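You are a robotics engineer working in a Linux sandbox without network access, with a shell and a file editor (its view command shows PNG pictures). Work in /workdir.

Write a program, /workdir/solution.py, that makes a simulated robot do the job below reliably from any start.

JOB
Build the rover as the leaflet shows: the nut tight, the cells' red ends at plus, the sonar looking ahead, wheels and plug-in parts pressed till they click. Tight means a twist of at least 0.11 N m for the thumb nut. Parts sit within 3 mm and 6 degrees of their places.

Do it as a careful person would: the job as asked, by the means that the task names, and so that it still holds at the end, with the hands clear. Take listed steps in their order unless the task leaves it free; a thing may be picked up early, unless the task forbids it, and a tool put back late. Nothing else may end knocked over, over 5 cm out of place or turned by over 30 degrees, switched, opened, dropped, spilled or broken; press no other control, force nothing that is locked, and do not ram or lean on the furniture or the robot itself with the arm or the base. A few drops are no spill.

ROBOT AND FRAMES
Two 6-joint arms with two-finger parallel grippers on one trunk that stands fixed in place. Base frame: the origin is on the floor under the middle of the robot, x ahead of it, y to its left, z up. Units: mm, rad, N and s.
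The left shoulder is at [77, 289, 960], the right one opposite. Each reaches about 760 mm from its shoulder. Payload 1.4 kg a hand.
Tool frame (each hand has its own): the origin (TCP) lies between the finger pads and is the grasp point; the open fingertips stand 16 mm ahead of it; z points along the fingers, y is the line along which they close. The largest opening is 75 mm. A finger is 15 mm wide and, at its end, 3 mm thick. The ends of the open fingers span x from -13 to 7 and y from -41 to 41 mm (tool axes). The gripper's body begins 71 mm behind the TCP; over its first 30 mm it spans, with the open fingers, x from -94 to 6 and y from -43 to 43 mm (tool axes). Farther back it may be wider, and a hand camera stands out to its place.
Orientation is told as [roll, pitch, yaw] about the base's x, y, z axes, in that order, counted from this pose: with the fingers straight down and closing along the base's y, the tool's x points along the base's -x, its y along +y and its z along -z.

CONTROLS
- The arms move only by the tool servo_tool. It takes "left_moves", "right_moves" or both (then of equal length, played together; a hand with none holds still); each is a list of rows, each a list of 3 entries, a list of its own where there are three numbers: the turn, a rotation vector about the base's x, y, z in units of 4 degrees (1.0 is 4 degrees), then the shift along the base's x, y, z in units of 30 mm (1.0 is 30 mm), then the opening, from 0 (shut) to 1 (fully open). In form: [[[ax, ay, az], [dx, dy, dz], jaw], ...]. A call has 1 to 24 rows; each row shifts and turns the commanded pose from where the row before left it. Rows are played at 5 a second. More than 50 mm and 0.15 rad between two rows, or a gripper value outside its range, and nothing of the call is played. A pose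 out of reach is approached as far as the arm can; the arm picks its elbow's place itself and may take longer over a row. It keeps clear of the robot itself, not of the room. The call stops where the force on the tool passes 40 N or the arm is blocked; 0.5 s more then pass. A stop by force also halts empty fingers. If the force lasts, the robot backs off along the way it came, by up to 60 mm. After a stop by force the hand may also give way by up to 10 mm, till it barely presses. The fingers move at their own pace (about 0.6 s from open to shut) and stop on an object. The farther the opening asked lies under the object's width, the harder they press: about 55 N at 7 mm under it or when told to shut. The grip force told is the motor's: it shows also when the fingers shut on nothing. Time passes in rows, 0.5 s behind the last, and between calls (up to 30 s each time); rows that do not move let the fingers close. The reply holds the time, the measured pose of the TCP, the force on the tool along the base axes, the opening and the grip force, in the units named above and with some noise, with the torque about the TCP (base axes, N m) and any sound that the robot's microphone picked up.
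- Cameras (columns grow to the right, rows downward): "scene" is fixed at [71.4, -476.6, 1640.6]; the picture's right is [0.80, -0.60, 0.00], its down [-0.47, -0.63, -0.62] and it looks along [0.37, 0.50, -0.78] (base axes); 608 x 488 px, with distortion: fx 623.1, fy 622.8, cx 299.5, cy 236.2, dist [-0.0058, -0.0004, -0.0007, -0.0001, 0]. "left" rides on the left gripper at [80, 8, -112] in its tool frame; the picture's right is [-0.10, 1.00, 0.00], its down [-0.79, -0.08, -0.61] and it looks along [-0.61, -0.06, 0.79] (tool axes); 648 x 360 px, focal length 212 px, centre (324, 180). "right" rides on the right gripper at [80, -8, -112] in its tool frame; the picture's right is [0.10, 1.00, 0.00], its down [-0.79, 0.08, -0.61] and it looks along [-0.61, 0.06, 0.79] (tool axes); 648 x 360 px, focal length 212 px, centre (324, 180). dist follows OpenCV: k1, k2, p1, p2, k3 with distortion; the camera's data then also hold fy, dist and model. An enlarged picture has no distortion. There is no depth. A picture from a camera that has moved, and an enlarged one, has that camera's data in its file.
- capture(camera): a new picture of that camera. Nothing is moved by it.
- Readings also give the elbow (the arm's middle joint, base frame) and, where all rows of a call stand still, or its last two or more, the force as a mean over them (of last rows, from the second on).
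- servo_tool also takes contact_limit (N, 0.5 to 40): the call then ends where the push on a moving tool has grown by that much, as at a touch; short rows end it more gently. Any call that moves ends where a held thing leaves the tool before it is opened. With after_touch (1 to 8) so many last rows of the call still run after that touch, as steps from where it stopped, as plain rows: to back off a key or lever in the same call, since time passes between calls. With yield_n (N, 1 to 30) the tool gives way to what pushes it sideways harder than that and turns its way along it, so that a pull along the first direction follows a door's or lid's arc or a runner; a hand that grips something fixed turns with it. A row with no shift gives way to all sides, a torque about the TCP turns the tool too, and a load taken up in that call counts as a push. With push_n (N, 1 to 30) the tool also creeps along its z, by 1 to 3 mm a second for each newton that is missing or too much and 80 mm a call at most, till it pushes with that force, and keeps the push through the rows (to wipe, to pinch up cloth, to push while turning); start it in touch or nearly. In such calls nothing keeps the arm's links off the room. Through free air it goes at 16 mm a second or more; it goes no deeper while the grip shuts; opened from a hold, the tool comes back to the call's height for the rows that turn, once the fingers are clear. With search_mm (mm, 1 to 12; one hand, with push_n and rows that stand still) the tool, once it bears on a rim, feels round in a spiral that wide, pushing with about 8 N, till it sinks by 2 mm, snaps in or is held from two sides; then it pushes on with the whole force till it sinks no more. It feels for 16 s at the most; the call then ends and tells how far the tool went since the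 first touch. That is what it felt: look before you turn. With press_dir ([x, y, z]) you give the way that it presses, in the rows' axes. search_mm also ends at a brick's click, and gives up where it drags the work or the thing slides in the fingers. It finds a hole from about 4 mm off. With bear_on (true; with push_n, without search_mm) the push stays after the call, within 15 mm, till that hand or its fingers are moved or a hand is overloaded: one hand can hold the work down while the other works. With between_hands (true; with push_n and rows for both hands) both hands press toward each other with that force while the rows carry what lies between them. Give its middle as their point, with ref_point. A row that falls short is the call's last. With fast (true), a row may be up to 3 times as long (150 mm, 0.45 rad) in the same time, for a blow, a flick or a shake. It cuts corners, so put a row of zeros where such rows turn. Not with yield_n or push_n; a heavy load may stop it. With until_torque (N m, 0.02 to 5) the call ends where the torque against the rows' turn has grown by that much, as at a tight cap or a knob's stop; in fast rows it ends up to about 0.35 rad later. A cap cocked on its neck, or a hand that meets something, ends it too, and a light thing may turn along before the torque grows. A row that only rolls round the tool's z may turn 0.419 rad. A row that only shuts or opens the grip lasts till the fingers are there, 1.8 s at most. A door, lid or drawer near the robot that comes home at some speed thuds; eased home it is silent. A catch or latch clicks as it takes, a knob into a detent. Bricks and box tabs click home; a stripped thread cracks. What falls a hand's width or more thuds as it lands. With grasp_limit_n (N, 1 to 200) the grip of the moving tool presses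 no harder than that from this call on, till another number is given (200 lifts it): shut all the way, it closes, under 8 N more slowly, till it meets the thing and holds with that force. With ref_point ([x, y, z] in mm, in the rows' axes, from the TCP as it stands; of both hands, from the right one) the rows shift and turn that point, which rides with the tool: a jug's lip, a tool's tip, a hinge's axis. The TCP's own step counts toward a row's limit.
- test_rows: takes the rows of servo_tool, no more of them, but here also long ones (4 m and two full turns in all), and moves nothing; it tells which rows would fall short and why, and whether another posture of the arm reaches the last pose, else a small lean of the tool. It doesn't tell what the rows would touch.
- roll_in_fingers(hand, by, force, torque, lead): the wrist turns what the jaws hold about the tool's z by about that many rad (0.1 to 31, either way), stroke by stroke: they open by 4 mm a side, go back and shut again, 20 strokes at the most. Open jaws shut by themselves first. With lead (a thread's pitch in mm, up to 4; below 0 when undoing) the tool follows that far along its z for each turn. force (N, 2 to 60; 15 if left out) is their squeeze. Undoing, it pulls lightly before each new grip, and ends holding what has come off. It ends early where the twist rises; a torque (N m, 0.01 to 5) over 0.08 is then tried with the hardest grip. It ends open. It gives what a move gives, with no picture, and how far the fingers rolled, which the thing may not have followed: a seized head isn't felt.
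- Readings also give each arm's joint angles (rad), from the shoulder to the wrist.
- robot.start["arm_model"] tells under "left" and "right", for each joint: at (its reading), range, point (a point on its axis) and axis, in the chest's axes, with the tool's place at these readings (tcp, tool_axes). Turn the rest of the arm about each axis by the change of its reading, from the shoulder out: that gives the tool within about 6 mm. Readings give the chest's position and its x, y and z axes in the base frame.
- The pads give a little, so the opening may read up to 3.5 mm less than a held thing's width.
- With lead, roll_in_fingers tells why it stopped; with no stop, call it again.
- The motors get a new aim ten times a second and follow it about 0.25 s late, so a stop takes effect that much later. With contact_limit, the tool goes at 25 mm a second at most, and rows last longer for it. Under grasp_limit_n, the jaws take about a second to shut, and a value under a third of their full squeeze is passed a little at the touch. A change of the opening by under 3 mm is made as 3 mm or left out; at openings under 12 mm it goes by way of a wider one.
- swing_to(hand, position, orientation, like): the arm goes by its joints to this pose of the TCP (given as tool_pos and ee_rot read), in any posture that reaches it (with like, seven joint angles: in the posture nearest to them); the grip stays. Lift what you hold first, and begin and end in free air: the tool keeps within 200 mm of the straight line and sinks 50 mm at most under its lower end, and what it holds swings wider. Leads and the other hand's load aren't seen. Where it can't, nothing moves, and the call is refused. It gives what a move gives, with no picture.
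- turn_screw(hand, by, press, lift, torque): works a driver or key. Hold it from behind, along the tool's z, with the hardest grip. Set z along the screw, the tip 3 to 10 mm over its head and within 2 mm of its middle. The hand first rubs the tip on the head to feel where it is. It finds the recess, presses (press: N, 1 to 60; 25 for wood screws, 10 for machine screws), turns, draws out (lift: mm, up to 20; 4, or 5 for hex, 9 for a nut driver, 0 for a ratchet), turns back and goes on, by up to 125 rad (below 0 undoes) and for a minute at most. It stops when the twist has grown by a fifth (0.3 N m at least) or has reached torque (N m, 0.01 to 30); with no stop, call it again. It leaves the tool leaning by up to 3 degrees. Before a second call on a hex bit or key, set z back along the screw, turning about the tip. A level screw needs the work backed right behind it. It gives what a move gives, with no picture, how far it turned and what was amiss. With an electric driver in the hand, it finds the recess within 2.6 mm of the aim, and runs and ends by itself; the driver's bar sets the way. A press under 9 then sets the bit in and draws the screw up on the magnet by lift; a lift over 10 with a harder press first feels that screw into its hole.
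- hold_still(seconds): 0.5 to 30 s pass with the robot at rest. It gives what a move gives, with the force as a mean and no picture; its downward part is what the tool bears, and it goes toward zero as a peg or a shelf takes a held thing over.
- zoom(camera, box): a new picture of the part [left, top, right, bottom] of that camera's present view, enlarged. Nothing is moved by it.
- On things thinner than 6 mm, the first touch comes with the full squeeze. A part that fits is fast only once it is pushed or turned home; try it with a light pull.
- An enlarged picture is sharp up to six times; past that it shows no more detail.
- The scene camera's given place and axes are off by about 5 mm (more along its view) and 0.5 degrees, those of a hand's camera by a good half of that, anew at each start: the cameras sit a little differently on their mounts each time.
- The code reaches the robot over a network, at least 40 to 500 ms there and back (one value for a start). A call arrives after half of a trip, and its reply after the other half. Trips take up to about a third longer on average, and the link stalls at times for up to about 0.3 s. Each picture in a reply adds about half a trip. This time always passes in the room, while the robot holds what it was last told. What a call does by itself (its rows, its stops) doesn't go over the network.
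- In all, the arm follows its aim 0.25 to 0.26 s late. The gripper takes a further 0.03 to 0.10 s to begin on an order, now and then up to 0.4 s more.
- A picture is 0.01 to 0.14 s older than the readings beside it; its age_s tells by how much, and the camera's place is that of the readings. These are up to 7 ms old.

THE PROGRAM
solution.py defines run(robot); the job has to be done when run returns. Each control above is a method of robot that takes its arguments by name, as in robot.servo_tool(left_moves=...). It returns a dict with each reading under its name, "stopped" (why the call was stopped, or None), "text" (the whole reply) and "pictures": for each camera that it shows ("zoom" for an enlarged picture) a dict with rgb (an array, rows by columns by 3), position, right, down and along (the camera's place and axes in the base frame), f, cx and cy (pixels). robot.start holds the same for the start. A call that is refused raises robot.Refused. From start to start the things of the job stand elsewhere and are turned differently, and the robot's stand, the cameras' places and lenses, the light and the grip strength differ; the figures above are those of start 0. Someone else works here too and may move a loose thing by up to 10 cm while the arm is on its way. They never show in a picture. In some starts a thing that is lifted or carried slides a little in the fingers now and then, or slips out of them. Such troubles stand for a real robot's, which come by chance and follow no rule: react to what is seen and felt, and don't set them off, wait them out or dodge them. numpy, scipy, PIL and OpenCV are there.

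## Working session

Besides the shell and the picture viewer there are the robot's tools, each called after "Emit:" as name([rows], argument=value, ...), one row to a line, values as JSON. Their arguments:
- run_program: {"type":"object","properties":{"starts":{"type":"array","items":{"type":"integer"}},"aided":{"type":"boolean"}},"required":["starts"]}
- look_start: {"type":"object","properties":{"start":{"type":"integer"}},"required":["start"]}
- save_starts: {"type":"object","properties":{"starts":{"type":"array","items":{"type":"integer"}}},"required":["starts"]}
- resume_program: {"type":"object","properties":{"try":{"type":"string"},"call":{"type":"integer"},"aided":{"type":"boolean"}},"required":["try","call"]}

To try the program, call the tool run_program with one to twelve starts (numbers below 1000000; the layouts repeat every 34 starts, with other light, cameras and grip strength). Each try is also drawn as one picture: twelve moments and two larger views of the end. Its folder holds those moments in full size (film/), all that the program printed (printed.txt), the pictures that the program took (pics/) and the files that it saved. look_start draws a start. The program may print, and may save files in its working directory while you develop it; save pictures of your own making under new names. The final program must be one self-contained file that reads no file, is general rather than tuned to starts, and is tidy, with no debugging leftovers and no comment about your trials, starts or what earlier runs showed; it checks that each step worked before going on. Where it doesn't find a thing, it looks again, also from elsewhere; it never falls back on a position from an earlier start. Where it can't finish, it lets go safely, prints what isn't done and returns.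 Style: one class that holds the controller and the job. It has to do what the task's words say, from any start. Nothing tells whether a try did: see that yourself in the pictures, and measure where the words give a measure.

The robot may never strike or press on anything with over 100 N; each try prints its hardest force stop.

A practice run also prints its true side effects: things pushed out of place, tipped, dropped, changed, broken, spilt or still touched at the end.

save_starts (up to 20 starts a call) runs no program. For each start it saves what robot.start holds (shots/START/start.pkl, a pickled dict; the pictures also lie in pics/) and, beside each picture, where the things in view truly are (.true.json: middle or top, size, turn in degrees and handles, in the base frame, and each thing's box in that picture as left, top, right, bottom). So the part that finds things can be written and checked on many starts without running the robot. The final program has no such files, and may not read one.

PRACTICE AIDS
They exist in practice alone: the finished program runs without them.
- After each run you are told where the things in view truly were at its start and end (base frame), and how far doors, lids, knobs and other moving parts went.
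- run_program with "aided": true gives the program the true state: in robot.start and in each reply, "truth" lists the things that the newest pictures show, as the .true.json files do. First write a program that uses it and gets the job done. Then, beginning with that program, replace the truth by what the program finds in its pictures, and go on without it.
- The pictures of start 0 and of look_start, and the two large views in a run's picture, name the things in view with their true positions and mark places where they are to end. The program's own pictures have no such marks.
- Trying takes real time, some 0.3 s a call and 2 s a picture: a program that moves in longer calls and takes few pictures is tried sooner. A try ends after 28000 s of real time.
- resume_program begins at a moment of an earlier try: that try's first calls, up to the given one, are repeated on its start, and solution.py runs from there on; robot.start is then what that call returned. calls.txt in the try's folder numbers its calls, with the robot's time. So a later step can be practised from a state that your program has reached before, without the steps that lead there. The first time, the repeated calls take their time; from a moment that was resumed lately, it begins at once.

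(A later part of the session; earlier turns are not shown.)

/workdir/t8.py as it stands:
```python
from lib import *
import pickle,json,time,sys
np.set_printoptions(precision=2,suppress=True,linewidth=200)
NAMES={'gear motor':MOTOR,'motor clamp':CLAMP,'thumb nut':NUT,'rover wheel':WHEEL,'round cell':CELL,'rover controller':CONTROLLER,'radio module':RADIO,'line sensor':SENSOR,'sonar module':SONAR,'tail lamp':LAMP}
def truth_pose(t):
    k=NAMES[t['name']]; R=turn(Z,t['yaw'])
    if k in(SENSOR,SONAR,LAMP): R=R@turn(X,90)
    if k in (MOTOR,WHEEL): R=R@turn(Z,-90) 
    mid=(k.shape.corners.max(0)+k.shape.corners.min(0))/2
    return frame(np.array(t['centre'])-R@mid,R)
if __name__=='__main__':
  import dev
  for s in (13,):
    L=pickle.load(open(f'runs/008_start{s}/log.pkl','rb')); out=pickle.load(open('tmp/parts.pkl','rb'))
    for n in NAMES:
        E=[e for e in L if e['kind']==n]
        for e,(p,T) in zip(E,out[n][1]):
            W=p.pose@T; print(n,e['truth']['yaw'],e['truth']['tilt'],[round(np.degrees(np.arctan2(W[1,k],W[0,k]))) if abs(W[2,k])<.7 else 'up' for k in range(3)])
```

```bash
cd /workdir && cat src/k_job.py && cat devbot.py && cat sol_full.py
```

```text
    # ------------------------------------------------------------ the job

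    def tell_ends(self, part):
        """Find the top of a line sensor by its label, and that of the sonar by how high its eyes sit."""
        axes, twin = part.pose[:3, :3], frame(axes=turn(Y, 180))
        arm = self.look_from(part.pose[:3, 3], 140, 400, lambda ways: np.minimum(np.abs(ways @ axes[:, 2]), 0.8)
                             - (part.kind is SONAR) * 0.6 * ways @ axes[:, 1])
        pic = self.photo(arm, part.pose[:3, 3], 70)
        if not self.see_part(pic, part, 4, 8):
            part.pose = part.pose @ twin
            if not self.see_part(pic, part, 4, 8):
                self.lose(part, "is not where it was")
        local = inverse(pic.pose) @ part.pose
        if part.kind is SENSOR:
            end, steps = np.sign(inverse(local)[2, 3]), np.linspace(-4, 4, 9)
            face = carry(local, [[(x, y, 13 * end) for x in steps] for y in steps])
            dark, bright = np.percentile(colours_at(pic.rgb, pixels(pic, face)).mean(axis=-1), (15, 90))
            marks, part.ends_told = (end * (bright - 1.5 * dark - 10), 0), True
        else:
            marks = [fit(pic, SONAR.shape, pose, self.scenery(pic, part), None, spread(0.5, 1), (1.0, 0.7)).metal
                     for pose in (local, local @ twin)]
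            part.ends_told = abs(axes[2, 2]) > 0.7
        self.tell("ends", part, pic, marks)
        if marks[1] > marks[0]:
            part.pose = part.pose @ twin

    def mount_part(self, part):
        """Bring a part to a free seat of its kind, by way of as many new grips as it needs."""
        taken = [other.seat[:3, 3] for other in self.parts if other.seat is not None]
        seats = [seat for seat in part.kind.seats if not any(np.allclose(seat[:3, 3], place, atol=1) for place in taken)]
        if part.kind is WHEEL:
            seats = [seat @ frame(axes=turn(X, degrees)) for seat in seats for degrees in (0, -15, 15)]
        for _ in range(7):
            if part.kind in (SENSOR, SONAR) and not part.ends_told:
                self.tell_ends(part)
            if not (move := self.plan(part, seats)):
                self.lose(part, "cannot be taken as it was seen to lie")
            self.tell("plan", part, move)
            self.take(part, move)
            if move.seating:
                return self.seat(part, move)
            self.put_down(part, move)
        raise Setback(f"the {part.kind.name} cannot be brought to its seat")

    def search(self):
        """Look for the missing parts from many places, beginning where the last one was lost."""
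        middle = self.chassis[:3, 3]
        near = middle if self.lost_at is None else np.r_[self.lost_at[:2], self.table()]
        places = [np.array([x, y, self.table()]) for x in (340, 480, 620) for y in range(-450, 451, 180)]
        for place in [near, middle] * 2 + sorted(places, key=lambda place: np.linalg.norm(place - near)):
            slant = Z + 0.5 * unit(self.random.normal(size=3))
            arm = self.look_from(place, 240, 520, lambda ways: ways @ slant)
            self.scan(arm, self.lost_at is not None)
            if self.missing() and self.lost_at is not None and np.linalg.norm(place - middle) < 130:
                self.gather_strays(arm)
            if not self.missing():
                break
        self.chart()
        if self.missing():
            self.lost_at = near
            raise Setback(f"a {self.missing()[0].name} is nowhere to be seen")

    def recover(self):
        """After a setback: get the hands free and clear, and see where the chassis is."""
        self.relax(*self.arms)
        for arm in self.arms:
            if arm.load and (arm.load.seat is not None or self.width(arm) < arm.load.width - 4):
                if arm.load.seat is None:
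                    self.check_load(arm)
                self.let_go(arm, arm.load.width + 8)
            elif self.tool(arm)[2, 3] < self.table() + 70:
                if not arm.load and self.width(arm) > arm.opening + 5:
                    self.grip(arm, self.width(arm) + 9)
                self.lift(arm, 45)
        for arm in self.arms:
            if arm.load:
                self.set_aside(arm)
        try:
            self.sight_chassis(self.look_down(self.chassis[:3, 3]), self.chassis[:3, 3], 8, 3, 220)
        except Setback:
            self.find_chassis()

    def get_ready(self):
        """Find the chassis, learn how each arm errs, and survey the table."""
        for arm in self.arms:
            self.swing(arm, self.motors(arm))
        self.find_chassis()
        for arm in self.arms:
            self.overlook(arm, 420, self.chassis[1, 3] + np.sign(arm.root[1]) * 200)
            if not (self.learn_mount(arm) and self.calibrate(arm)):
                raise Setback(f"the {arm.side} camera does not show the chassis well")
        self.survey()
        self.ready = True

    def next_step(self):
        """What is to be done next in the leaflet's order, as words and a call; None once the rover is built."""
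        if not self.ready:
            return "find the parts", self.get_ready
        if self.missing():
            return f"find the {self.missing()[0].name}", self.search
        if self.awkwardness(self.chassis[None])[0] > self.bearable:
            return "bring the chassis within reach", self.station
        for kind in LEAFLET_ORDER:
            parts = [part for part in self.parts if part.kind is kind]
            proud = [part for part in parts if part.seat is not None and not part.fast]
            loose = [part for part in parts if part.seat is None]
            if proud and kind not in (NUT, WHEEL):
                return f"press the {kind.name} home", functools.partial(self.press_home, proud[0])
            if loose:
                return f"mount the {kind.name}", functools.partial(self.mount_part, min(loose, key=lambda part: part.pose[0, 3]))
            if proud and kind is NUT:
                return "tighten the thumb nut", functools.partial(self.tighten, proud[0])
            if proud:
                return "press the wheels home", functools.partial(self.squeeze_wheels, parts)
        return None

    def build(self):
        """Work through the leaflet. After a setback the step is tried anew, with the chassis put right if it fails again."""
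        setbacks, patience, shaken = collections.Counter(), 36, False
        while step := self.next_step():
            words, call = step
            self.heard, self.tries = "", setbacks[words]
            held_fast = [part for part in self.parts if part.fast and part.kind.push]
            if self.tries > 6 or not patience:
                break
            try:
                if shaken and self.ready:
                    self.recover()
                else:
                    self.tell("step", words)
                    call()
                    del setbacks[words]
                shaken = False
            except Setback as setback:
                print(f"Setback ({words}): {setback}.")
                self.tell("setback", setback)
                setbacks[words], patience, shaken = self.tries + 1, patience - 1, True
                if self.tries % 2:
                    self.bearable = -1.0
            for part in held_fast if "pop" in self.heard else ():
                part.fast = False
        self.retire()
        print(f"Not done: {step[0]}, and what follows that in the leaflet." if step else "The rover is built.")

    def retire(self):
        """Let go of what is held, and draw both arms back."""
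        for arm in self.arms:
            for action in (self.set_aside,) * bool(arm.load) + (lambda arm: self.route(arm, arm.home, 2),):
                with contextlib.suppress(Setback):
                    action(arm)
from lib import *
import pickle,time
np.set_printoptions(precision=2,suppress=True,linewidth=200)
def slim(pic):
    d=dict(vars(pic)); d['rgb']=pic.rgb.astype(np.uint8); d['arm']=pic.arm.side; d.pop('slopes',0); d['fingers']=None; return d
import re,traceback,cv2
from t8 import NAMES,truth_pose
def short(text):
    return ' '.join(l for l in text.split('\n') if not re.match(r'\s*(clock|left_|right_|chest|left joints|right joints|:)',l))[:200]
class Dev(RoverBuilder):
    verbose=True; save=True; n=0; quiet=('load',)
    def tell(self,what,*a):
        import io
        out=io.StringIO()
        with contextlib.redirect_stdout(out): self.tell2(what,*a)
        with open('log.txt','a') as f: f.write(out.getvalue())
    def halted(self,arms,reason):
        self.tell('halted',reason,[self.force(a) for a in arms]); super().halted(arms,reason)
    def match(self,pic,body,pose,others,*a,**k):
        r=super().match(pic,body,pose,others,*a,**k)
        import sys; who=sys._getframe(2).f_code.co_name if sys._getframe(1).f_code.co_name=='sought' else sys._getframe(1).f_code.co_name
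        if r.score<0.55 and who in('see_part','see_seated','see_chassis'):
            nm=lambda x:next((n for n,v in FIXED.items() if getattr(v,'shape',v) is x),None) or self.width(pic.arm)
            d=slim(pic); d.pop('tints',0); d['rgb']=cv2.imencode('.png',d['rgb'])[1]
            pickle.dump((d,nm(body),pose,[(nm(x),p) for x,p in others],a,k,r.score),open('m%06.1f_%s.pkl'%(self.reading['clock'],who),'wb'))
        return r
    def recover(self):
        self.tell('recover'); super().recover()
    def note(self,reply):
        super().note(reply)
        if reply.get('heard'): self.tell('heard',reply['heard'])
        if (t:=short(reply.get('text',''))).strip() and 'pictures' in reply and 'zoom' not in reply['pictures']:
            with open('texts.txt','a') as f: f.write('%.1f %s\n'%(reply['clock'],t))
        with open('trace.pkl','ab') as f:
            pickle.dump((reply['clock'],self.chassis.astype('f'),{a.side:(self.tool(a).astype('f'),(self.command(a)-self.motors(a)).astype('f'),self.force(a),reply[a.side+'_moment'],self.width(a),self.motors(a).astype('f')) for a in self.arms}),f)
    def bear(self,pushes,start,end):
        r=super().bear(pushes,start,end)
        a=pushes[0].arm
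        if end>20: self.photo(a,self.tool(a)[:3,3],110)
        return r
    def chart(self):
        super().chart(); show_map(self)
    def tell2(self,what,*a):
        c='%6.1f %s'%(self.reading['clock'],what); F=lambda g:np.r_[g[:3],np.degrees(g[3:])].round(1)
        if what in('part','load'):
            part,pic,seen=a[:3]; ref=a[3] if what=='part' else pic.tool@part.taken
            g=gap(ref,seen.pose)
            if what=='load': g=np.kron(np.eye(2),pic.tool[:3,:3].T)@g
            print(c,part.kind.name,'%.2f'%seen.score,seen.count,F(g),'sw %.2f'%seen.swell)
            if self.save and (what=='part' or seen.score<0.55):
                import dev; self.n+=1; cv2.imwrite('v%04d_%s.jpg'%(self.reading['clock'],what),dev.draw(pic,[(part.kind.shape,seen.local)]+self.scenery(pic,part),1))
        elif what=='clue':
            kind,pic,seen=a; import dev; self.n+=1; cv2.imwrite('v%04d_%s_%.2f.jpg'%(self.reading['clock'],kind.name.replace(' ','_'),seen.score),dev.draw(pic,[(kind.shape,seen.local)],1))
            print(c,kind.name,'%.2f'%seen.score,seen.pose[:3,3].round(),seen.pose[2,:3])
        elif what=='step': checkpoint(self,'%.0f %s'%(self.reading['clock'],a[0]))
        elif what=='plan': m=a[1]; print(c,a[0].kind.name,m.arm.side,'SEAT' if m.seating else m.goal[:2,3].round(),np.round(m.hold.tilts),m.hold.width)
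        elif what=='ends':
            print(c,np.round(a[2],1)); self.n+=1; cv2.imwrite('v%03d_ends.png'%self.n,a[1].rgb[...,::-1].astype(np.uint8)); pickle.dump((a[0].pose,slim(a[1])),open('v%03d_ends.pkl'%self.n,'wb'))
        elif what=='inspect':
            part,pic,seen,miss=a; r=fit(pic,part.kind.shape,seen.local,self.scenery(pic,part),None,spread(8,2),(.7,.5,.4))
            print(c,part.kind.name,'%.2f'%seen.score,seen.count,F(miss),'loose',F(gap(part.seat,inverse(self.chassis)@pic.pose@r.pose))[:3],'sw %.2f d %.0f'%(r.swell,np.linalg.norm(r.pose[:3,3])))
            import dev; self.n+=1; cv2.imwrite('v%04d_%s.jpg'%(self.reading['clock'],what),dev.draw(pic,[(part.kind.shape,seen.local)]+self.scenery(pic,part),1))
        elif what=='trim': print(c,int(a[0]),(1e3*a[1]).round().astype(int),(1e3*a[2]).round().astype(int))
        elif what=='grip': print(c,a[1],a[2],F(a[3]))
        elif what=='miss': print(c,F(a[1]))
        elif what=='press': print(c,a[0],a[2],short(a[3]))
        else: print(c,*a)
def all_truth(s):
    import json,glob
    T={}
    for f in glob.glob('/workdir/shots/%d/pics/*.true.json'%(s%34)):
        d=json.load(open(f)); d=d if isinstance(d,list) else d.get('things',d)
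        for t in d: T[t['name'],tuple(np.round(t['centre']))]=t
    return list(T.values())
def from_truth(b,truth):
    ch=[t for t in truth if t['name']=='rover chassis'][0]
    b.learnt[60:]=*ch['centre'][:2],740,np.radians(ch['yaw']); b.chassis=b.resting_chassis()
    b.parts=[Part(NAMES[t['name']],truth_pose(t),6.*(NAMES[t['name']] in (WHEEL,CELL))) for t in truth if t['name'] in NAMES]
    for p in b.parts: p.pose=tidied(p.kind,p.pose)
    b.ground[:]=0; b.bare[:]=False
    xs=np.array([p.pose[:2,3] for p in b.parts]); lo,hi=cells_of(xs.min(0)-15),cells_of(xs.max(0)+15); b.bare[lo[0]:hi[0],lo[1]:hi[1]]=True
    g=np.full(MAP_SHAPE,-999,np.float32)
    for t in truth:
        T=frame((*t['centre'][:2],0),turn(Z,t.get('yaw',0)))
        if t['name']=='wheel rest': stamp(g,shape([(block((150,130,12)),'wood')]),T)
    lf=[t for t in truth if t['name']=='leaflet']
    T=frame((*lf[0]['centre'][:2],0),turn(Z,lf[0]['yaw'])) if lf else frame((ch['centre'][0]+230,ch['centre'][1],0),turn(Z,-90))
    for k in range(12): stamp(g,shape([(block((390,10,2*min(275,30*k+30)),(0,-45+9*k,0)),'wood')]),T)
    b.ground=np.maximum(b.ground,g)
def guarded(f):
    def run(robot):
        try: f(robot)
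        except Exception: print(''.join(traceback.format_exc().split('\n  File')[-3:])[-900:])
    return run
import glob,os
class Counting:
    def __init__(s,robot,n=0): s.r=robot; s.n=n; s.start=robot.start; s.Refused=robot.Refused
    def __getattr__(s,k):
        f=getattr(s.r,k)
        def g(**kw): s.n+=k!="test_rows"; return f(**kw)
        return g
FIXED={k.name:k for k in LEAFLET_ORDER}; FIXED['chassis']=CHASSIS
def checkpoint(b,label=''):
    class P(pickle.Pickler):
        def persistent_id(s,o): return next((n for n,k in FIXED.items() if k is o),None)
    d={k:v for k,v in vars(b).items() if k not in('robot','reading')}
    with open('ck_%d_%.1f.pkl'%(b.robot.n,b.reading['clock']),'wb') as f: P(f).dump(d)
    print('CK',b.robot.n,label)
def builder(robot,cls,runs=None):
    """a fresh builder, or one restored from the checkpoint that matches a resumed moment"""
    if robot.start['clock']<1: return cls(Counting(robot)),True
    class U(pickle.Unpickler):
        def persistent_load(s,n): return FIXED[n]
    fs=sorted(glob.glob('/workdir/runs/%s/ck_*.pkl'%(runs or '*_'+os.getcwd().split('_')[-1])))
    f=min(fs[::-1],key=lambda f:abs(float(f.split('_')[-1][:-4])-robot.start['clock']))
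    b=cls.__new__(cls); vars(b).update(U(open(f,'rb')).load()); b.robot=Counting(robot,int(f.split('_')[-2])); patch(b); b.reading=dict(robot.start); print('from',f,robot.start['clock']); return b,False
def start_no(): return int(re.search(r'start(\d+)',os.getcwd()).group(1))
def aided_setup(b):
    from_truth(b,all_truth(start_no()))
    for arm in b.arms: b.swing(arm,b.motors(arm))
    for arm in b.arms:
        b.travel(arm,solve(arm,frame((300,np.sign(arm.root[1])*170,1030),turn(Y,-10)@DOWN))[0],3)
        assert b.learn_mount(arm) and b.calibrate(arm)
    checkpoint(b,'calibrated')
def fit_part(b,p):
    for _ in range(4):
        seats=[s for s in p.kind.seats if not any(q.seat is not None and q.kind is p.kind and apart(q.seat,s)[0]<5 for q in b.parts)]
        m=b.plan(p,seats); print('PLAN',p.kind.name,m and (m.arm.side,m.seating,np.round(m.hold.tilts),m.hold.width))
        b.take(p,m)
        if m.seating: r=b.seat(p,m); checkpoint(b,p.kind.name); return r
        b.put_down(p,m)

def show_map(b,name='map.png'):
    h=b.heights()-b.table(); im=cv2.applyColorMap((np.sqrt(np.clip(h,0,300)/300)*255).astype(np.uint8),cv2.COLORMAP_JET); im[b.bare&(h<1)]=(120,170,120); cv2.imwrite(name,im[::-1,::-1])
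def setup(b):
    for arm in b.arms: b.swing(arm,b.motors(arm))
    b.find_chassis()
    for arm in b.arms:
        b.overlook(arm,420,b.chassis[1,3]+np.sign(arm.root[1])*200)
        assert b.learn_mount(arm) and b.calibrate(arm)
    b.survey(); show_map(b); T=all_truth(start_no())
    err=[min(np.linalg.norm(truth_pose(t)[:2,3]-p.pose[:2,3]) for t in T if NAMES.get(t['name']) is p.kind) for p in b.parts]
    print('missing',[k.name for k in b.missing()],'worst %.0f'%max(err),'|',', '.join(b.cl))
    checkpoint(b,'surveyed')
def load_ck(f,cls=None):
    class U(pickle.Unpickler):
        def persistent_load(s,n): return FIXED[n]
    cls=cls or Dev; b=cls.__new__(cls); vars(b).update(U(open(glob.glob(f)[0],'rb')).load()); return b

def patch(b):
    for k,v in dict(bearable=99.,tries=0,frames=np.zeros(MAP_SHAPE,np.float32)).items(): vars(b).setdefault(k,v)
    for p in b.parts:
        if p.seat is not None: p.seat=min(p.kind.seats,key=lambda s:apart(s,p.seat)[0])
import sys; sys.path.insert(0,'/workdir')
from devbot import *
@guarded
def run(robot):
    b,fresh=builder(robot,Dev); b.heard=''
    b.build()
```

```bash
cd /workdir && cat src/c_models.py
```

```text
# ---------------------------------------------------------------- the kit

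DECK, AXLE, PEG, FRONT, MIDDLE, CELL_ROWS = 12.0, 69.5, 109.5, -106.5, -65.5, (19.5, -22.5)
BOARD = 6.0


def chassis_solids():
    """The chassis: x toward the plus marks, y toward the tail, z up from the table."""
    solids = [(plate(100, 245, 8.3, DECK - 4, DECK), "deck"),
              (lathe([(2.5, DECK), (2.5, 49.5), (1, 52)], (0, AXLE, 0), sides=12), "unsure"),
              (lathe([(3, DECK), (3, 20.5), (1.5, 23)], (0, PEG, 0), sides=12), "unsure")]
    rims = socket((-20, MIDDLE), 44.6, 28.6, 5) + socket((31, MIDDLE), 18.6, 24.6, 5) + socket((0, FRONT), 36.6, 12.6, 6)
    for s in (-1, 1):
        rims += socket((27 * s, AXLE), 38.6, 20.6, 5.5) + socket((37 * s, FRONT), 14.6, 14.6, 7.5)
        for y in CELL_ROWS:
            rims += [wall((24 * s, y), 1, inner, 7.8, 10.4) for inner in (-9.3, 9.3)]
            solids.append((wall((0, y), 0, 33.2 * s, 14, 14), "unsure"))
            solids.append((block((10.6, 14, 0.1), (42.9 * s, y, DECK)), "red" if s > 0 else "black"))
    return solids + [(rim, "rim") for rim in rims]


def wall(centre, axis, inner, length, height):
    """A wall on the deck whose face, with a lead-in at its top, lies at inner along the axis from the centre."""
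    section = [(0, 0), (3, 0), (3, height), (1.5, height), (0, height - 2)]
    points = np.array([(inner + np.sign(inner) * d, s * length / 2, z) for d, z in section for s in (-1, 1)])
    return points[:, [axis, 1 - axis, 2]] + (*centre, DECK)


def socket(centre, width, length, height):
    return [wall(centre, axis, s * inner / 2, other + 6, height)
            for axis, inner, other in ((0, width, length), (1, length, width)) for s in (-1, 1)]


def spins(axis, count):
    return [turn(axis, 360 * k / count) for k in range(count)]


def part_kind(name, solids, size, paint, seats, alike, rests, rim=0.0, grips=(1,), table_grips=(0, 1, 2), depth=6.0,
              round_about=None, travel=None, bite=2.3, push=0, likeness=0.5, lean=25):
    """A kind of part, with z up when it is mounted and its origin in the middle of the box that the fingers take.

    alike are the turns that leave it the same, rests the axes that can be up when it lies on the table, and rim is
    how far its seat reaches up its sides. It is held along one of grips for mounting, else along one of table_grips,
    with the fingertips up to depth past its middle, and clicks home under a push of about so many newtons.
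    """
    return SimpleNamespace(name=name, shape=shape(solids, 0.6), size=np.array(size, float), paint=paint, seats=seats,
                           alike=alike, rests=rests, rim=rim, grips=grips, table_grips=table_grips, depth=depth,
                           round_about=round_about, travel=travel or rim, bite=bite, push=push, likeness=likeness, lean=lean)


CHASSIS = shape(chassis_solids())
WHEEL_FRAME = SimpleNamespace(bodies=[block((26, 52, 16))])
HALF_TURN = turn(Z, 180)

MOTOR = part_kind(
    "gear motor",
    [(block((24, 20, 20), (-7, 0, 0), 2), "steel"), (block((14, 20, 20), (12, 0, 0), 1), "gold"),
     (lathe([(3.8, 19), (3.8, 24.7)], axis=0, sides=16), "steel"),
     (lathe([(1.9, 24.7), (1.9, 35.5), (1, 37)], axis=0, sides=16), "steel")],
    (38, 20, 20), "gold", [frame((27, AXLE, 22)), frame((-27, AXLE, 22), HALF_TURN)], spins(X, 4), (Z, X),
    rim=5.5, table_grips=(1, 2), likeness=0.36)
CLAMP = part_kind(
    "motor clamp",
    [(plate(58, 27, 2.2, -2.65, 6.45), "red"), (lathe([(2.9, -2.7), (2.9, 6.5)], sides=16), "black")]
    + [(block((13.7, 3, 3.8), (x, y, -4.55)), "red") for x in (-20, 20) for y in (-12, 12)],
    (58, 27, 12.9), "red", [frame((0, AXLE, 34.65))], spins(Z, 2), (Z, Y, -Z, X), depth=3, travel=20, bite=5)
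NUT = part_kind(
    "thumb nut",
    [(lathe([(9.8, -3), (9.8, 7)]), "sky"), (lathe([(6.3, -7), (6.3, -3)]), "sky"),
     (lathe([(2.6, -7.05), (2.6, 7.05)], sides=16), "black")],
    (19.6, 19.6, 14), "sky", [frame((0, AXLE, 48.1))], spins(Z, 24), (Z, Y, -Z), table_grips=(0, 1), depth=3,
    round_about=2, travel=11, bite=4.2, lean=1)
WHEEL = part_kind(
    "wheel",
    [(lathe([(21.5, -7.9), (21.5, 7.9)], axis=0, sides=48), "black"),
     (lathe([(15.45, -8.2), (15.45, 8.2)], axis=0), "cream"), (lathe([(2.3, -8.25), (2.3, 8.25)], axis=0, sides=16), "black")],
    (16, 43, 43), "black", [frame((59.6, AXLE, 22)), frame((-59.6, AXLE, 22), HALF_TURN)],
    [spin @ flip for spin in spins(X, 24) for flip in spins(Z, 2)], (Z, X), round_about=0, travel=12, bite=3.2,
    push=28)
CELL = part_kind(
    "cell",
    [(lathe([(8.9, -32.5), (8.9, 19.6)], axis=0), "green"), (lathe([(8.9, 19.6), (8.9, 31.5)], axis=0), "red"),
     (lathe([(4, 31.5), (4, 32.5)], axis=0, sides=16), "steel")],
    (65, 18, 18), "green", [frame((0, y, 21)) for y in CELL_ROWS], spins(X, 24), (Z, X, -X), depth=5,
    round_about=0, travel=14, push=16)
CONTROLLER = part_kind(
    "controller", [(block((44, 28, 16), bevel=1.8), "blue")],
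    (44, 28, 16), "blue", [frame((-20, MIDDLE, 20))], spins(Z, 2), (Z, Y, X, -Z), rim=5, grips=(0, 1), push=26)
RADIO = part_kind(
    "radio", [(block((18, 24, 16), bevel=1.8), "purple")],
    (18, 24, 16), "purple", [frame((31, MIDDLE, 20))], spins(Z, 2), (Z, Y, X, -Z), rim=5, grips=(0, 1), push=24)
SENSOR = part_kind(
    "line sensor", [(block((14, 14, 26), bevel=1.8), "black")],
    (14, 14, 26), "black", [frame((x, FRONT, 25)) for x in (37, -37)], spins(Z, 4), (Y, Z, -Z), rim=7.5,
    depth=3, push=26)
LAMP = part_kind(
    "tail lamp",
    [(lathe([(7.8, -17.5), (7.8, -5.6)]), "black"),
     (lathe([(7.8, -5.6), (7.8, 10.3), (6.25, 14.15), (5.4, 15.6), (1, 17.5)]), "orange")],
    (15.6, 15.6, 35), "orange", [frame((0, PEG, 29.5))], spins(Z, 24), (Y, Z), depth=3, round_about=2, travel=11,
    bite=4.2, push=18)
SONAR = part_kind(
    "sonar",
    [(block((36, 12, 28), bevel=1.7), "cream")]
    + [(lathe(profile, (x, 0, 4.8), axis=1, sides=24), paint) for x in (-9, 9)
       for profile, paint in (([(6.7, -14.5), (7.4, -13.8), (7.4, -6)], "steel"), ([(5.8, -14.55), (5.8, -7)], "black"))],
    (36, 12, 28), "cream", [frame((0, FRONT, 26))], spins(Z, 1), (Y, Z, -Y, -Z, X, -X), rim=6, grips=(0,),
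    table_grips=(0, 2), depth=1, push=26, likeness=0.43)
LEAFLET_ORDER = (MOTOR, CLAMP, NUT, WHEEL, CELL, CONTROLLER, RADIO, SENSOR, LAMP, SONAR)
SEARCH_ORDER = (CELL, WHEEL, MOTOR, CLAMP, CONTROLLER, RADIO, NUT, LAMP, SONAR, SENSOR)

# ---------------------------------------------------------------- the hand

TIP = np.array([-0.5, 0, 15.6])
HAND_SPHERES = np.array([(-5, 0, 2, 20), (-20, 0, -32, 34), (-44, 0, -125, 36), (88, 0, -122, 24), (45, 0, -125, 20)]
                        + [(x, y, -80, 34) for x in (-17, -72) for y in (-25, 25)])


@functools.lru_cache(maxsize=32)
def finger_shape(opening):
    """The fingers as the hand's camera sees them, in the tool's frame."""
    solids = []
    for s in (-1, 1):
        cuts = [[(x, s * (opening / 2 + y), z) for x in (5.5, back) for y in (inner, outer)]
                for z, back, inner, outer in ((15.6, -6.6, 0.17, 2.9), (-11, -26.5, 0.17, 7.6), (-44, -75, 7.2, 21.3),
                                              (-52, -60, 7.2, 27))]
        solids += [(np.array(cuts[k] + cuts[k + 1]), paint) for k, paint in enumerate(("finger", "finger", "unsure"))]
    return shape(solids + [(block((104, opening + 60, 40), (-42, 0, -72)), "unsure")])


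@functools.lru_cache(maxsize=64)
def hand_points(opening):
    """Points on the fingers' ends, and on the rest of the hand with its camera."""
    def section(z, count):
        back, outer = (np.interp(-z, (-15.6, 11, 44, 60), values) for values in ((-6.6, -26.5, -50, -94), (2.9, 7.6, 21, 26)))
        return [(x, s * (opening / 2 + y), z) for x in np.linspace(back, 5.5, count) for y in (0, outer) for s in (-1, 1)]
    ends = [point for z in (15.6, 11, 6, 0, -7) for point in section(z, 4)]
    rest = [point for z, count in ((-18, 3), (-31, 4), (-44, 4), (-52, 5)) for point in section(z, count)]
    half = max(45, opening / 2 + 26)
    rest += [(x, y, z) for x in np.linspace(-95, 7, 7) for y in np.linspace(-half, half, 7) for z in (-61, -100)]
    rest += [(x, y, z) for x in (76, 100) for y in (-20, 0, 20) for z in (-108, -135)]
    rest += [(x, 0, -125) for x in (15, 35, 55)]
    return np.array(ends), np.array(rest)
```

```bash
cd /workdir && ls runs/065_start9/ck_* | sed 's/.*ck_//' | sort -t_ -k2 -n | tr '\n' ' '; echo; cat lg.sh; cat tr.py; grep -n "gripped\|bear\|heard\|inspect" runs/065_start9/log.txt | awk -F: '$2>1020 && $2<1200' | cut -c1-150
```

```text
0_0.0.pkl 96_119.9.pkl 133_187.5.pkl 166_243.0.pkl 199_295.3.pkl 226_339.4.pkl 252_382.2.pkl 505_851.0.pkl 516_873.5.pkl 521_878.5.pkl 583_964.4.pkl 646_1068.6.pkl 693_1153.4.pkl 726_1209.8.pkl 773_1301.0.pkl 808_1357.2.pkl 817_1373.3.pkl 822_1376.9.pkl 860_1439.3.pkl 938_1584.5.pkl 976_1643.5.pkl 1029_1736.4.pkl 1115_1884.1.pkl 1151_1935.0.pkl 1191_2003.7.pkl 1221_2057.4.pkl 1312_2209.4.pkl 
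#!/bin/bash
# lg.sh RUN from to : condensed log
awk -v a=${2:-0} -v b=${3:-99999} '($1=="CK" && $3>=a && $3<=b) || ($1!="CK" && $1>=a && $1<=b)' /workdir/runs/$1*/log.txt | grep -v " load \| trim \| floor " | awk '/ miss /{m=$0;n++;next} {if(m!=""){print m" (x"n")";m="";n=0} print}' | sed 's/  */ /g; s/\[ /[/g' | cut -c1-130
import sys,pickle,glob,numpy as np
from lib import *
np.set_printoptions(precision=1,suppress=True,linewidth=200)
f=open(glob.glob('runs/%s*/trace.pkl'%sys.argv[1])[0],'rb'); a,b=map(float,sys.argv[2:4]); first={}; last=None
while True:
    try: t,ch,d=pickle.load(f)
    except EOFError: break
    if a<=t<=b:
        for s in (['left','right'] if len(sys.argv)<5 else [{'l':'left','r':'right'}[sys.argv[4]]]):
            T,lead,F,M,w,q=d[s]; first.setdefault(s,T); g=gap(first[s],T)
            line=' '.join(map(str,[s[0],carry(T,TIP),np.degrees(g[3:]),'lead',(1e3*lead).round().astype(int),'F',F.round().astype(int),'w',w]))
            if line!=last: print('%.1f'%t,' '.join(line.split()).replace('[ ','['))
            last=line
309:1068.6 inspect wheel 0.96 468 [ 2.4 -0.4  0.2 -0.1  0.  -0.8] loose [ 2.6 -0.4  0.5] sw 0.05 d 182
311:1072.4 inspect wheel 0.83 211 [ 2.1 -0.3 -0.   0.   0.6 -0.6] loose [ 2.  -0.4  0.3] sw -0.03 d 198
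312:1076.3 inspect wheel 0.78 216 [-0.7  0.2 -0.1 -0.  -0.6 -1.4] loose [-0.8  0.3 -1.1] sw -0.05 d 194
315:1111.0 gripped [42.7, 41.8]
316:1113.4 bear 14 14 [12, 11]
317:1116.0 bear 17 15 [12, 12]
318:1118.7 bear 20 15 [13, 14]
319:1121.5 heard snap
320:1121.5 bear 23 15 [14, 14]
321:1125.3 bear 31 15 [14, 13]
322:1149.5 inspect wheel 0.95 182 [-0.1  0.1  0.1 -0.1  0.   0.2] loose [-0.1  0.2  1.6] sw -0.04 d 176
323:1153.4 inspect wheel 0.76 220 [ 0.1 -0.4  0.2  0.  -0.2 -0.3] loose [ 0.1 -0.9  6.6] sw -0.08 d 227
```

```bash
cd /workdir && cat t41.py t42.py t40.py; head -5 runs/065_start9/calls.txt; df -h . | tail -1
```

```text
from t40 import *
import sys
run,t0=sys.argv[1],float(sys.argv[2]); last=-99
for c in zooms(run):
    t=pic_time(run,c)[0]
    if t<t0 or t<last+25: continue
    b,pic=at_call(run,c)
    W=[p for p in b.parts if p.kind is WHEEL and p.seat is not None]
    vis=[p for p in W if within(pic,pixels(pic,carry(inverse(pic.pose),b.pose_of(p)[:3,3])),30)]
    if not vis: continue
    ch=b.match(pic,CHASSIS,b.chassis,b.scenery(pic,CHASSIS),4,1.5,seek=10)
    if ch.score<0.6: continue
    b.chassis=ch.pose; o=[]
    for p in vis:
        s=b.match(pic,WHEEL.shape,b.chassis@p.seat,b.scenery(pic,p),(3,.7,.7),2.5,b.chassis[:3,:3],seek=5)
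        if s.score>0.6: o.append('%.1f(%.2f)'%((inverse(b.chassis)@s.pose)[0,3],s.score))
    if o: print('%.0f'%t,*o,end='; ',flush=True); last=t
print()
from t40 import *
import sys
for run in sys.argv[1:]:
    T=trace(run); ts=np.array([t[0] for t in T]); what=''; row=[]; prev=None; snap=False
    def flush():
        if row: print(run[4:],what,' '.join(row)); row.clear()
    for l in open('runs/%s/log.txt'%run):
        w=l.split()
        if w[0]=='CK': flush(); what=' '.join(w[2:]).replace('mount the ','').replace('press the ','P '); prev=None
        elif w[1]=='heard': snap=True; ts_=float(w[0])
        elif w[1]=='bear':
            k=np.flatnonzero(np.abs(ts-float(w[0]))<.06)[0]; d=T[k][2]; s=max(d,key=lambda s:np.abs(d[s][1]).max())
            val=(lambda d:np.linalg.norm(carry(d['left'][0],TIP)-carry(d['right'][0],TIP))) if 'wheels' in what else (lambda d:carry(d[s][0],TIP)[2])
            if prev is None: prev=val(T[k-1][2])
            row.append('%s:%.1f%s'%(w[2],val(d)-prev,'*' if snap else '')); snap=False
        elif w[1]=='inspect' and row: row.append('[%s %s]'%(l.split('[')[0].split()[-2],' '.join(l.split('[')[1].split(']')[0].split())))
    flush()
from devbot import *
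import json,dev,t31
trace=functools.lru_cache(None)(t31.trace)
@functools.lru_cache(None)
def _cams(run):
    b=load_ck('runs/%s/ck_0_*.pkl'%run); T=trace(run)
    return np.array([(links(a.as_read,np.array([r[2][a.side][5] for r in T],float))[0]@a.mount)[:,:3,3] for a in b.arms]),[float(l.split()[1]) for l in open('runs/%s/calls.txt'%run)]
def pic_time(run,call):
    """clock, arm index and trace index of a saved zoom"""
    d=json.load(open('runs/%s/pics/%03d_zoom.json'%(run,call))); cams,calls=_cams(run); ts=np.array([r[0] for r in trace(run)])
    e=np.linalg.norm(cams-d['position'],axis=2)+0.003*np.abs(ts-calls[min(call,len(calls))-1]); a,k=np.unravel_index(e.argmin(),e.shape); return ts[k],a,k
def zooms(run): return sorted(int(os.path.basename(f).split('_')[0]) for f in glob.glob('runs/%s/pics/*_zoom.png'%run))
def ck_at(run,t):
    cks=sorted(glob.glob('runs/%s/ck_*.pkl'%run),key=lambda f:float(f.split('_')[-1][:-4])); b=load_ck([f for f in cks if float(f.split('_')[-1][:-4])<=t+.01][-1]); patch(b)
    T=min(trace(run),key=lambda r:abs(r[0]-t)); b.reading={'clock':t}; b.tell=lambda *a:None
    for a in b.arms:
        q=T[2][a.side][5]; full=np.zeros(7); full[JOINTS]=(q-a.zero)/a.signs; b.reading[a.side+'_joint angles']=full; b.reading[a.side+'_width']=T[2][a.side][4]
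    b.chassis=T[1].astype(float); b.__class__=RoverBuilder; return b
def at_call(run,call):
    """builder at the last checkpoint before a picture, and that picture"""
    t,a,k=pic_time(run,call); b=ck_at(run,t); pic=picture(dev.load('runs/%s/pics/%03d_zoom.png'%(run,call))); arm=b.arms[a]
    pic.arm,pic.motors,pic.trend=arm,b.motors(arm),arm.trend; pic.fingers=finger_shape(round(b.width(arm),1)); b.place_camera(pic)
    return b,pic
def load_match(f):
    d,name,pose,others,a,k,score=pickle.load(open(f,'rb')); d['rgb']=cv2.imdecode(d['rgb'],1).astype(np.float32); pic=SimpleNamespace(**d)
    sh=lambda n:getattr(FIXED[n],'shape',FIXED[n]) if isinstance(n,str) else finger_shape(round(n,1))
    return pic,sh(name),pose,[(sh(n),p) for n,p in others],a,k,score,name
1 0.9 s swing_to
2 1.9 s swing_to
3 2.9 s swing_to
4 5.2 s servo_tool
5 6.2 s swing_to
/dev/vda        252G   11G   71G  13% /
```

```bash
cd /workdir && awk '$2>1100 && $2<1156' runs/065_start9/calls.txt | tr '\n' ';'; python3 tr.py 065_start9 1108 1135; python3 t41.py 065_start9 1140
```

```text
662 1101.8 s servo_tool;663 1103.9 s servo_tool;664 1105.9 s servo_tool;665 1106.2 s zoom;666 1108.8 s servo_tool;667 1111.0 s servo_tool;668 1113.4 s servo_tool;669 1113.6 s test_rows;670 1116.0 s servo_tool;671 1116.2 s test_rows;672 1118.7 s servo_tool;673 1118.9 s test_rows;674 1121.5 s servo_tool;675 1121.8 s zoom;676 1122.2 s test_rows;677 1125.3 s servo_tool;678 1125.6 s zoom;679 1127.9 s servo_tool;680 1130.1 s servo_tool;681 1131.7 s servo_tool;682 1133.5 s servo_tool;683 1135.8 s servo_tool;684 1138.0 s servo_tool;685 1140.2 s servo_tool;686 1141.2 s swing_to;687 1146.1 s servo_tool;688 1147.1 s swing_to;689 1149.5 s servo_tool;690 1149.7 s zoom;691 1151.0 s swing_to;692 1153.4 s servo_tool;693 1153.7 s zoom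;694 1155.1 s swing_to;1108.8 l [421.3 -66.5 759.3] [-0. -0. 0.] lead [-4 17 -5 3 16 -13] F [-2 2 1] w 57.8
1108.8 r [418.6 -188.9 758.3] [-0. -0. 0.] lead [8 -27 8 -4 -12 9] F [1 -1 -1] w 58.0
1111.0 l [421.3 -66.4 759.2] [0.1 0. 0.1] lead [-4 17 -5 3 15 -11] F [-2 2 1] w 42.7
1111.0 r [418.7 -188.9 758.9] [0. 0.1 -0.1] lead [8 -25 8 -6 -12 7] F [1 -1 0] w 41.8
1113.4 l [419.9 -71.7 761.6] [-0.8 -0.2 -0.5] lead [-60 -17 -32 -155 -147 1] F [0 12 -1] w 42.7
1113.4 r [416.9 -184.5 759.2] [0.6 0.2 0.4] lead [50 -2 -1 5 174 0] F [-1 -11 0] w 41.8
1116.0 l [419.5 -71.8 761.4] [-0.9 -0.2 -0.5] lead [-65 -18 -36 -165 -156 1] F [0 12 0] w 42.7
1116.0 r [416.5 -184.5 759.2] [0.6 0.3 0.4] lead [54 -2 -1 3 188 1] F [-2 -12 1] w 41.8
1118.7 l [420. -72.2 761.9] [-0.9 -0.3 -0.5] lead [-65 -18 -34 -165 -156 1] F [1 13 0] w 42.7
1118.7 r [416.5 -184.5 759.2] [0.6 0.3 0.4] lead [54 -2 -1 3 188 0] F [0 -14 -1] w 41.8
1121.5 l [420.4 -73. 762.5] [-1. -0.4 -0.6] lead [-64 -18 -32 -164 -156 1] F [-1 14 0] w 42.5
1121.5 r [416.5 -184.5 759.2] [0.6 0.3 0.4] lead [54 -2 -1 3 188 0] F [0 -14 1] w 41.8
1121.5 l [420.4 -73. 762.5] [-1. -0.4 -0.6] lead [-64 -18 -32 -164 -156 1] F [-1 14 0] w 42.5
1121.5 r [416.5 -184.5 759.2] [0.6 0.3 0.4] lead [54 -2 -1 3 188 0] F [0 -14 1] w 41.8
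1125.3 l [420.4 -73. 762.5] [-1. -0.4 -0.6] lead [-64 -18 -32 -164 -156 0] F [0 14 -1] w 42.5
1125.3 r [416.8 -185.1 759.2] [0.6 0.3 0.2] lead [56 -2 -1 3 188 0] F [1 -12 0] w 41.8
1125.3 l [420.4 -73. 762.5] [-1. -0.4 -0.6] lead [-64 -18 -32 -164 -156 0] F [0 14 -1] w 42.5
1125.3 r [416.8 -185.1 759.2] [0.6 0.3 0.2] lead [56 -2 -1 3 188 0] F [1 -12 0] w 41.8
1127.9 l [421.2 -69.6 760.2] [-0.3 -0.3 -0.2] lead [-3 -2 0 -7 -11 0] F [0 1 -1] w 42.5
1127.9 r [417.4 -188.6 758.2] [0.1 0.3 -0. ] lead [7 -1 2 -3 8 3] F [0 -2 0] w 41.8
1130.1 l [421.2 -69.6 760.2] [-0.3 -0.3 -0.2] lead [0 0 0 0 0 0] F [-1 1 0] w 42.5
1130.1 r [417.4 -188.9 758. ] [0. 0.3 -0. ] lead [0 0 0 0 2 0] F [0 -1 0] w 41.8
1131.7 l [420.9 -69.2 759.1] [-0.1 -0.4 -0.2] lead [8 -29 12 2 -15 13] F [3 -2 -1] w 42.5
1131.7 r [417.2 -189. 758.4] [0.1 0.4 0.3] lead [-9 18 -6 3 0 -6] F [-2 1 1] w 41.8
1133.5 l [421. -69.2 759. ] [-0.1 -0.6 -0.3] lead [8 -29 12 2 -15 9] F [3 -2 -1] w 57.5
1133.5 r [417.9 -190. 758.5] [0.1 0.3 0.2] lead [-6 18 -5 3 0 -4] F [-1 1 1] w 58.0
1151 59.5(0.95); 1182 59.3(0.93); 1273 -59.8(0.95); 1373 59.6(0.88) -62.4(0.95); 1646 -61.8(0.94); 1935 -61.7(0.94); 1987 -61.7(0.95); 2153 -60.7(0.96); 2182 -60.6(0.96); 
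```

```bash
cd /workdir && cat src/e_arm.py
```

```text
# ---------------------------------------------------------------- the arms

DOWN = np.diag([-1.0, 1.0, -1.0])
JOINTS = [0, 1, 3, 4, 5, 6]
PLATFORM = np.array([150.0, 400.0, 893.0])


def arm_geometry(start, side):
    """Link lengths and limits for the angles: heading, shoulder, elbow, wrist pitch, wrist swing and roll."""
    model = start["arm_model"][side]
    chest = frame(start["chest position"], np.array(start["chest axes"]).T)
    points, axes = carry(chest, model["point"])[JOINTS], np.array(model["axis"])[JOINTS] @ chest[:3, :3].T
    tool = chest @ frame(model["tcp"], square(np.array(model["tool_axes"]).T))
    wrist = points[4] + axes[4] * (axes[4] @ (points[3] - points[4]))
    lengths = np.linalg.norm(np.diff([points[1], points[2], points[3], wrist], axis=0), axis=1)
    arm = SimpleNamespace(root=np.r_[points[0, :2], points[1, 2]], lead=np.linalg.norm((points[1] - points[0])[:2]),
                          lengths=lengths, wrist=carry(inverse(tool), wrist) * (1, 0, 1), base=np.eye(4))
    angles = solve(arm, tool)[0]
    arm.signs = np.sign(np.sum(jacobian(arm, angles)[3:].T * axes, axis=1))
    arm.zero = angles - arm.signs * np.array(model["at"])[JOINTS]
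    arm.limits = np.sort(arm.zero[:, None] + arm.signs[:, None] * np.array(model["range"])[JOINTS], axis=1)
    return arm


def solve(arm, tools):
    """The joint angles for tool poses, and by how many mm the arm could stretch farther."""
    tools = inverse(arm.base) @ tools
    x, z = tools[..., :3, 0], tools[..., :3, 2]
    wrist = tools[..., :3, 3] + tools[..., :3, :3] @ arm.wrist - arm.root
    heading = np.arctan2(wrist[..., 1], wrist[..., 0])
    out = np.stack([np.cos(heading), np.sin(heading), 0 * heading], axis=-1)
    side = np.cross(Z, out)
    swing = np.arcsin(np.clip(np.sum(z * side, axis=-1), -1, 1))
    pitch = np.arctan2(np.sum(z * out, axis=-1), z[..., 2]) % (2 * np.pi)
    plain = np.cos(pitch)[..., None] * out - np.sin(pitch)[..., None] * Z
    roll = np.arctan2(np.sum(np.cross(plain, x) * z, axis=-1), np.sum(plain * x, axis=-1))
    upper, fore, last = arm.lengths
    far, high = np.sum(wrist * out, axis=-1) - arm.lead - last * np.sin(pitch), wrist[..., 2] - last * np.cos(pitch)
    elbow = np.arccos(np.clip((far ** 2 + high ** 2 - upper ** 2 - fore ** 2) / (2 * upper * fore), -1, 1))
    shoulder = np.arctan2(far, high) - np.arctan2(fore * np.sin(elbow), upper + fore * np.cos(elbow))
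    angles = np.stack([heading, shoulder, elbow, pitch - shoulder - elbow, swing, roll], axis=-1)
    return angles, upper + fore - np.hypot(far, high)


def links(arm, angles):
    """The tool's pose, and a point on and the direction of each joint's axis."""
    heading, shoulder, elbow, pitch, swing, roll = np.moveaxis(np.asarray(angles, float), -1, 0)[..., None]
    out = np.cos(heading) * X + np.sin(heading) * Y
    side = np.cross(Z, out)
    points, lean = [arm.root + 0 * out, arm.root + arm.lead * out], 0
    for length, bend in zip(arm.lengths, (shoulder, elbow, pitch)):
        lean = lean + bend
        way = np.sin(lean) * out + np.cos(lean) * Z
        points.append(points[-1] + length * way)
    plain = np.cross(side, way)
    z = np.cos(swing) * way + np.sin(swing) * side
    x = np.cos(roll) * plain + np.sin(roll) * np.cross(z, plain)
    tool = np.zeros(out.shape[:-1] + (4, 4))
    tool[..., :3, :3] = np.stack([x, np.cross(z, x), z], axis=-1)
    tool[..., :3, 3], tool[..., 3, 3] = points[-1] - tool[..., :3, :3] @ arm.wrist, 1
    axes = np.stack([Z + 0 * out, side, side, side, -plain, z], axis=-2)
    return arm.base @ tool, carry(arm.base, np.stack([*points, points[-1]], axis=-2)), axes @ arm.base[:3, :3].T


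def jacobian(arm, angles, point=np.zeros(3)):
    """How a point that rides with the tool shifts, and how the tool turns, with each joint."""
    _, joints, axes = links(arm, angles)
    return np.vstack([np.cross(axes, point - joints).T, axes.T])


def swayed(axes, lever):
    """How a point shifts and turns with a nudge, given in some axes, of a body whose origin lies lever behind it."""
    return np.block([[axes, np.cross(axes.T, lever).T], [np.zeros((3, 3)), axes]])


def bends(arm, angles, trend):
    """How each joint's true angle departs from its reading per unit of its offset, its slack and its sag."""
    elbow = arm.lengths[0] * np.sin(angles[1])
    wrist = elbow + arm.lengths[1] * np.sin(angles[1] + angles[2])
    levers = [0, wrist / 1000 - 0.35, (wrist - elbow) / 1000 - 0.2, np.sin(angles[1:4].sum()), -np.sin(angles[4]), 0]
    return np.c_[np.eye(6), np.diag(trend), np.diag(levers)]


def spheres(arm, angles):
    """Centres and radii of spheres that cover an arm with its hand."""
    tool, joints, axes = links(arm, angles)
    hand = np.einsum("...ij,pj->...pi", tool[..., :3, :3], HAND_SPHERES[:, :3]) + tool[..., None, :3, 3]
    limbs = [joints[..., k, :] * (1 - share) + joints[..., k + 1, :] * share for k in (1, 2) for share in (0.25, 0.5, 0.75, 1)]
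    limbs = np.stack([*limbs, joints[..., 4, :], joints[..., 4, :] + 62 * axes[..., 4, :]], axis=-2)
    return np.concatenate([hand, limbs], axis=-2), np.r_[HAND_SPHERES[:, 3], [45] * 9, 38]


def clearance(arm, angles, other, other_angles):
    """For each of an arm's postures, how near it comes to the other arm in any of that one's."""
    (mine, radii), theirs = spheres(arm, angles), spheres(other, other_angles)[0]
    reach = np.linalg.norm(mine[:, None, :, None] - theirs[None, :, None], axis=-1) - radii[:, None] - radii
    return reach.min(axis=(1, 2, 3))


def off_platform(arm, angles):
    """How far the hand and wrist keep from the platform on which the arms stand."""
    centres, radii = spheres(arm, angles)
    centres[..., 1] = np.abs(centres[..., 1])
    return np.delete(np.linalg.norm(np.maximum(0, centres - PLATFORM), axis=-1) - radii, np.s_[9:15], axis=-1).min(axis=-1)


def read_tool(reading, side):
    return frame(reading[side + "_tool_pos"], Rotation.from_euler("xyz", reading[side + "_ee_rot"]).as_matrix() @ DOWN)


# ---------------------------------------------------------------- the map of the table

CELL_MM, MAP_CORNER, MAP_SHAPE = 2.0, np.array([0.0, -800.0]), (500, 800)
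MAP_PLACES = np.dstack([*(np.indices(MAP_SHAPE) + 0.5) * CELL_MM + MAP_CORNER[:, None, None], np.zeros(MAP_SHAPE)])


def cells_of(points):
    return tuple(np.clip(((points[..., k] - MAP_CORNER[k]) / CELL_MM).astype(int), 0, MAP_SHAPE[k] - 1) for k in (0, 1))


def stamp(heights, body, pose):
    """Raise the map to the top of each of a shape's solids."""
    for corners in body.bodies:
        points = carry(pose, corners)
        outline = cv2.convexHull(((points[:, 1::-1] - MAP_CORNER[::-1]) / CELL_MM * 16 - 8).astype(np.int32))
        low = np.maximum(outline[:, 0].min(axis=0) // 16 - 1, 0)
        high = np.maximum(outline[:, 0].max(axis=0) // 16 + 2, 0)
        window = heights[low[1]:high[1], low[0]:high[0]]
        if window.size:
            mask = cv2.fillConvexPoly(np.zeros(window.shape, np.uint8), outline - 16 * low, 1, shift=4)
            window[mask > 0] = np.maximum(window[mask > 0], points[:, 2].max())


def grown(image, mm):
    n = 2 * round(mm / CELL_MM) + 1
    return cv2.dilate(image, cv2.getStructuringElement(cv2.MORPH_ELLIPSE, (n, n)))


def joined(mask, places):
    """Those patches of the map that hold one of the places."""
    labels = cv2.connectedComponents(mask.astype(np.uint8))[1]
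    return mask & np.isin(labels, [labels[cells_of(place)] for place in places])


def overlap(outlines, half):
    """Which outlines reach into the rectangle with these half sides about the origin."""
    return ((outlines.min(axis=-2) < half) & (outlines.max(axis=-2) > np.negative(half))).all(axis=-1)


def headroom(heights, poses, points):
    """How far the lowest of the points stays above the map, for each of the poses."""
    placed = np.einsum("nij,pj->npi", poses[:, :3, :3], points, optimize=True) + poses[:, None, :3, 3]
    return (placed[..., 2] - heights[cells_of(placed)]).min(axis=1, initial=np.inf)


# ---------------------------------------------------------------- ways to hold a part


def upward(pose):
    """The part's own axis that points most nearly up."""
    k = np.argmax(np.abs(pose[2, :3]))
    return np.eye(3)[k] * np.sign(pose[2, k])


def lowest(kind, up):
    return (kind.shape.corners @ up).min()


def tidied(kind, pose):
    """Of the poses in which a part looks the same, one with a side up that is listed for its kind."""
    axes = pose[:3, :3]
    if kind.round_about is not None and abs(axes[2, kind.round_about]) < 0.7:
        axis = np.eye(3)[kind.round_about]
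        up = next(rest for rest in kind.rests if rest @ axis == 0)
        axes = axes @ turn(axis, np.degrees(np.arctan2(np.cross(up, axes[2]) @ axis, up @ axes[2])))
    options = [frame(pose[:3, 3], axes @ alike) for alike in kind.alike]
    return next((p for rest in kind.rests for p in options if upward(p) @ rest > 0.5), options[0])


def variants(kind, pose):
    """The poses in which a part looks the same and has the same side up."""
    up = upward(pose)
    return np.array([pose @ frame(axes=alike) for alike in kind.alike if up @ alike @ up > 0.999])


def lying(kind, up, place, heading):
    """The pose of a part that rests with one of its axes up."""
    other = np.roll(np.abs(up), 1)
    return frame(place - lowest(kind, up) * Z, turn(Z, heading) @ np.array([other, np.cross(up, other), up]))


def laid_flat(kind, pose, height):
    """The pose nearest to the given one in which a part rests on a level at a height."""
    up = upward(pose)
    axes = Rotation.from_rotvec(np.cross(pose[:3, :3] @ up, Z)).as_matrix() @ pose[:3, :3]
    return frame((*pose[:2, 3], height - lowest(kind, up)), axes)


def resting_poses(kind, up, spots):
    """Poses of a part at each of the (place, cost) spots with each of twelve headings, and their costs."""
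    poses = np.array([[lying(kind, up, place, heading) for heading in range(0, 360, 30)] for place, _ in spots])
    return poses, np.tile([[cost] for _, cost in spots], 12)


def way_in(kind, seat):
    """The way, in the chassis's axes, that a part goes into its seat."""
    return -np.sign(seat[0, 3]) * X if kind is WHEEL else -Z


def holds(kind, first_up, second_up, seating):
    """Tool poses in a part's frame, with the width held, that suit it with the one and with the other side up."""
    result = []
    for k in kind.grips if seating else kind.table_grips:
        across = np.eye(3)[k]
        if across @ first_up or across @ second_up:
            continue
        for degrees in range(-54, 55, 3 if first_up @ second_up == 0 else 6):
            z = turn(across, degrees) @ -first_up
            tilts = angle(z, -first_up), angle(z, -second_up)
            if tilts[1] > (kind.lean if seating else 55):
                continue
            tip = z * kind.depth
            for up, tilt, rim in zip((first_up, second_up), tilts, (0, kind.rim * seating)):
                tip = tip + up * max(0, lowest(kind, up) + rim + 2 + 6 * np.sin(np.radians(tilt)) - tip @ up)
            for y in (across, -across):
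                pose = frame(tip, np.array([np.cross(y, z), y, z]).T) @ frame(-TIP)
                result.append(SimpleNamespace(pose=pose, width=kind.size[k], tilts=tilts))
    return result
```

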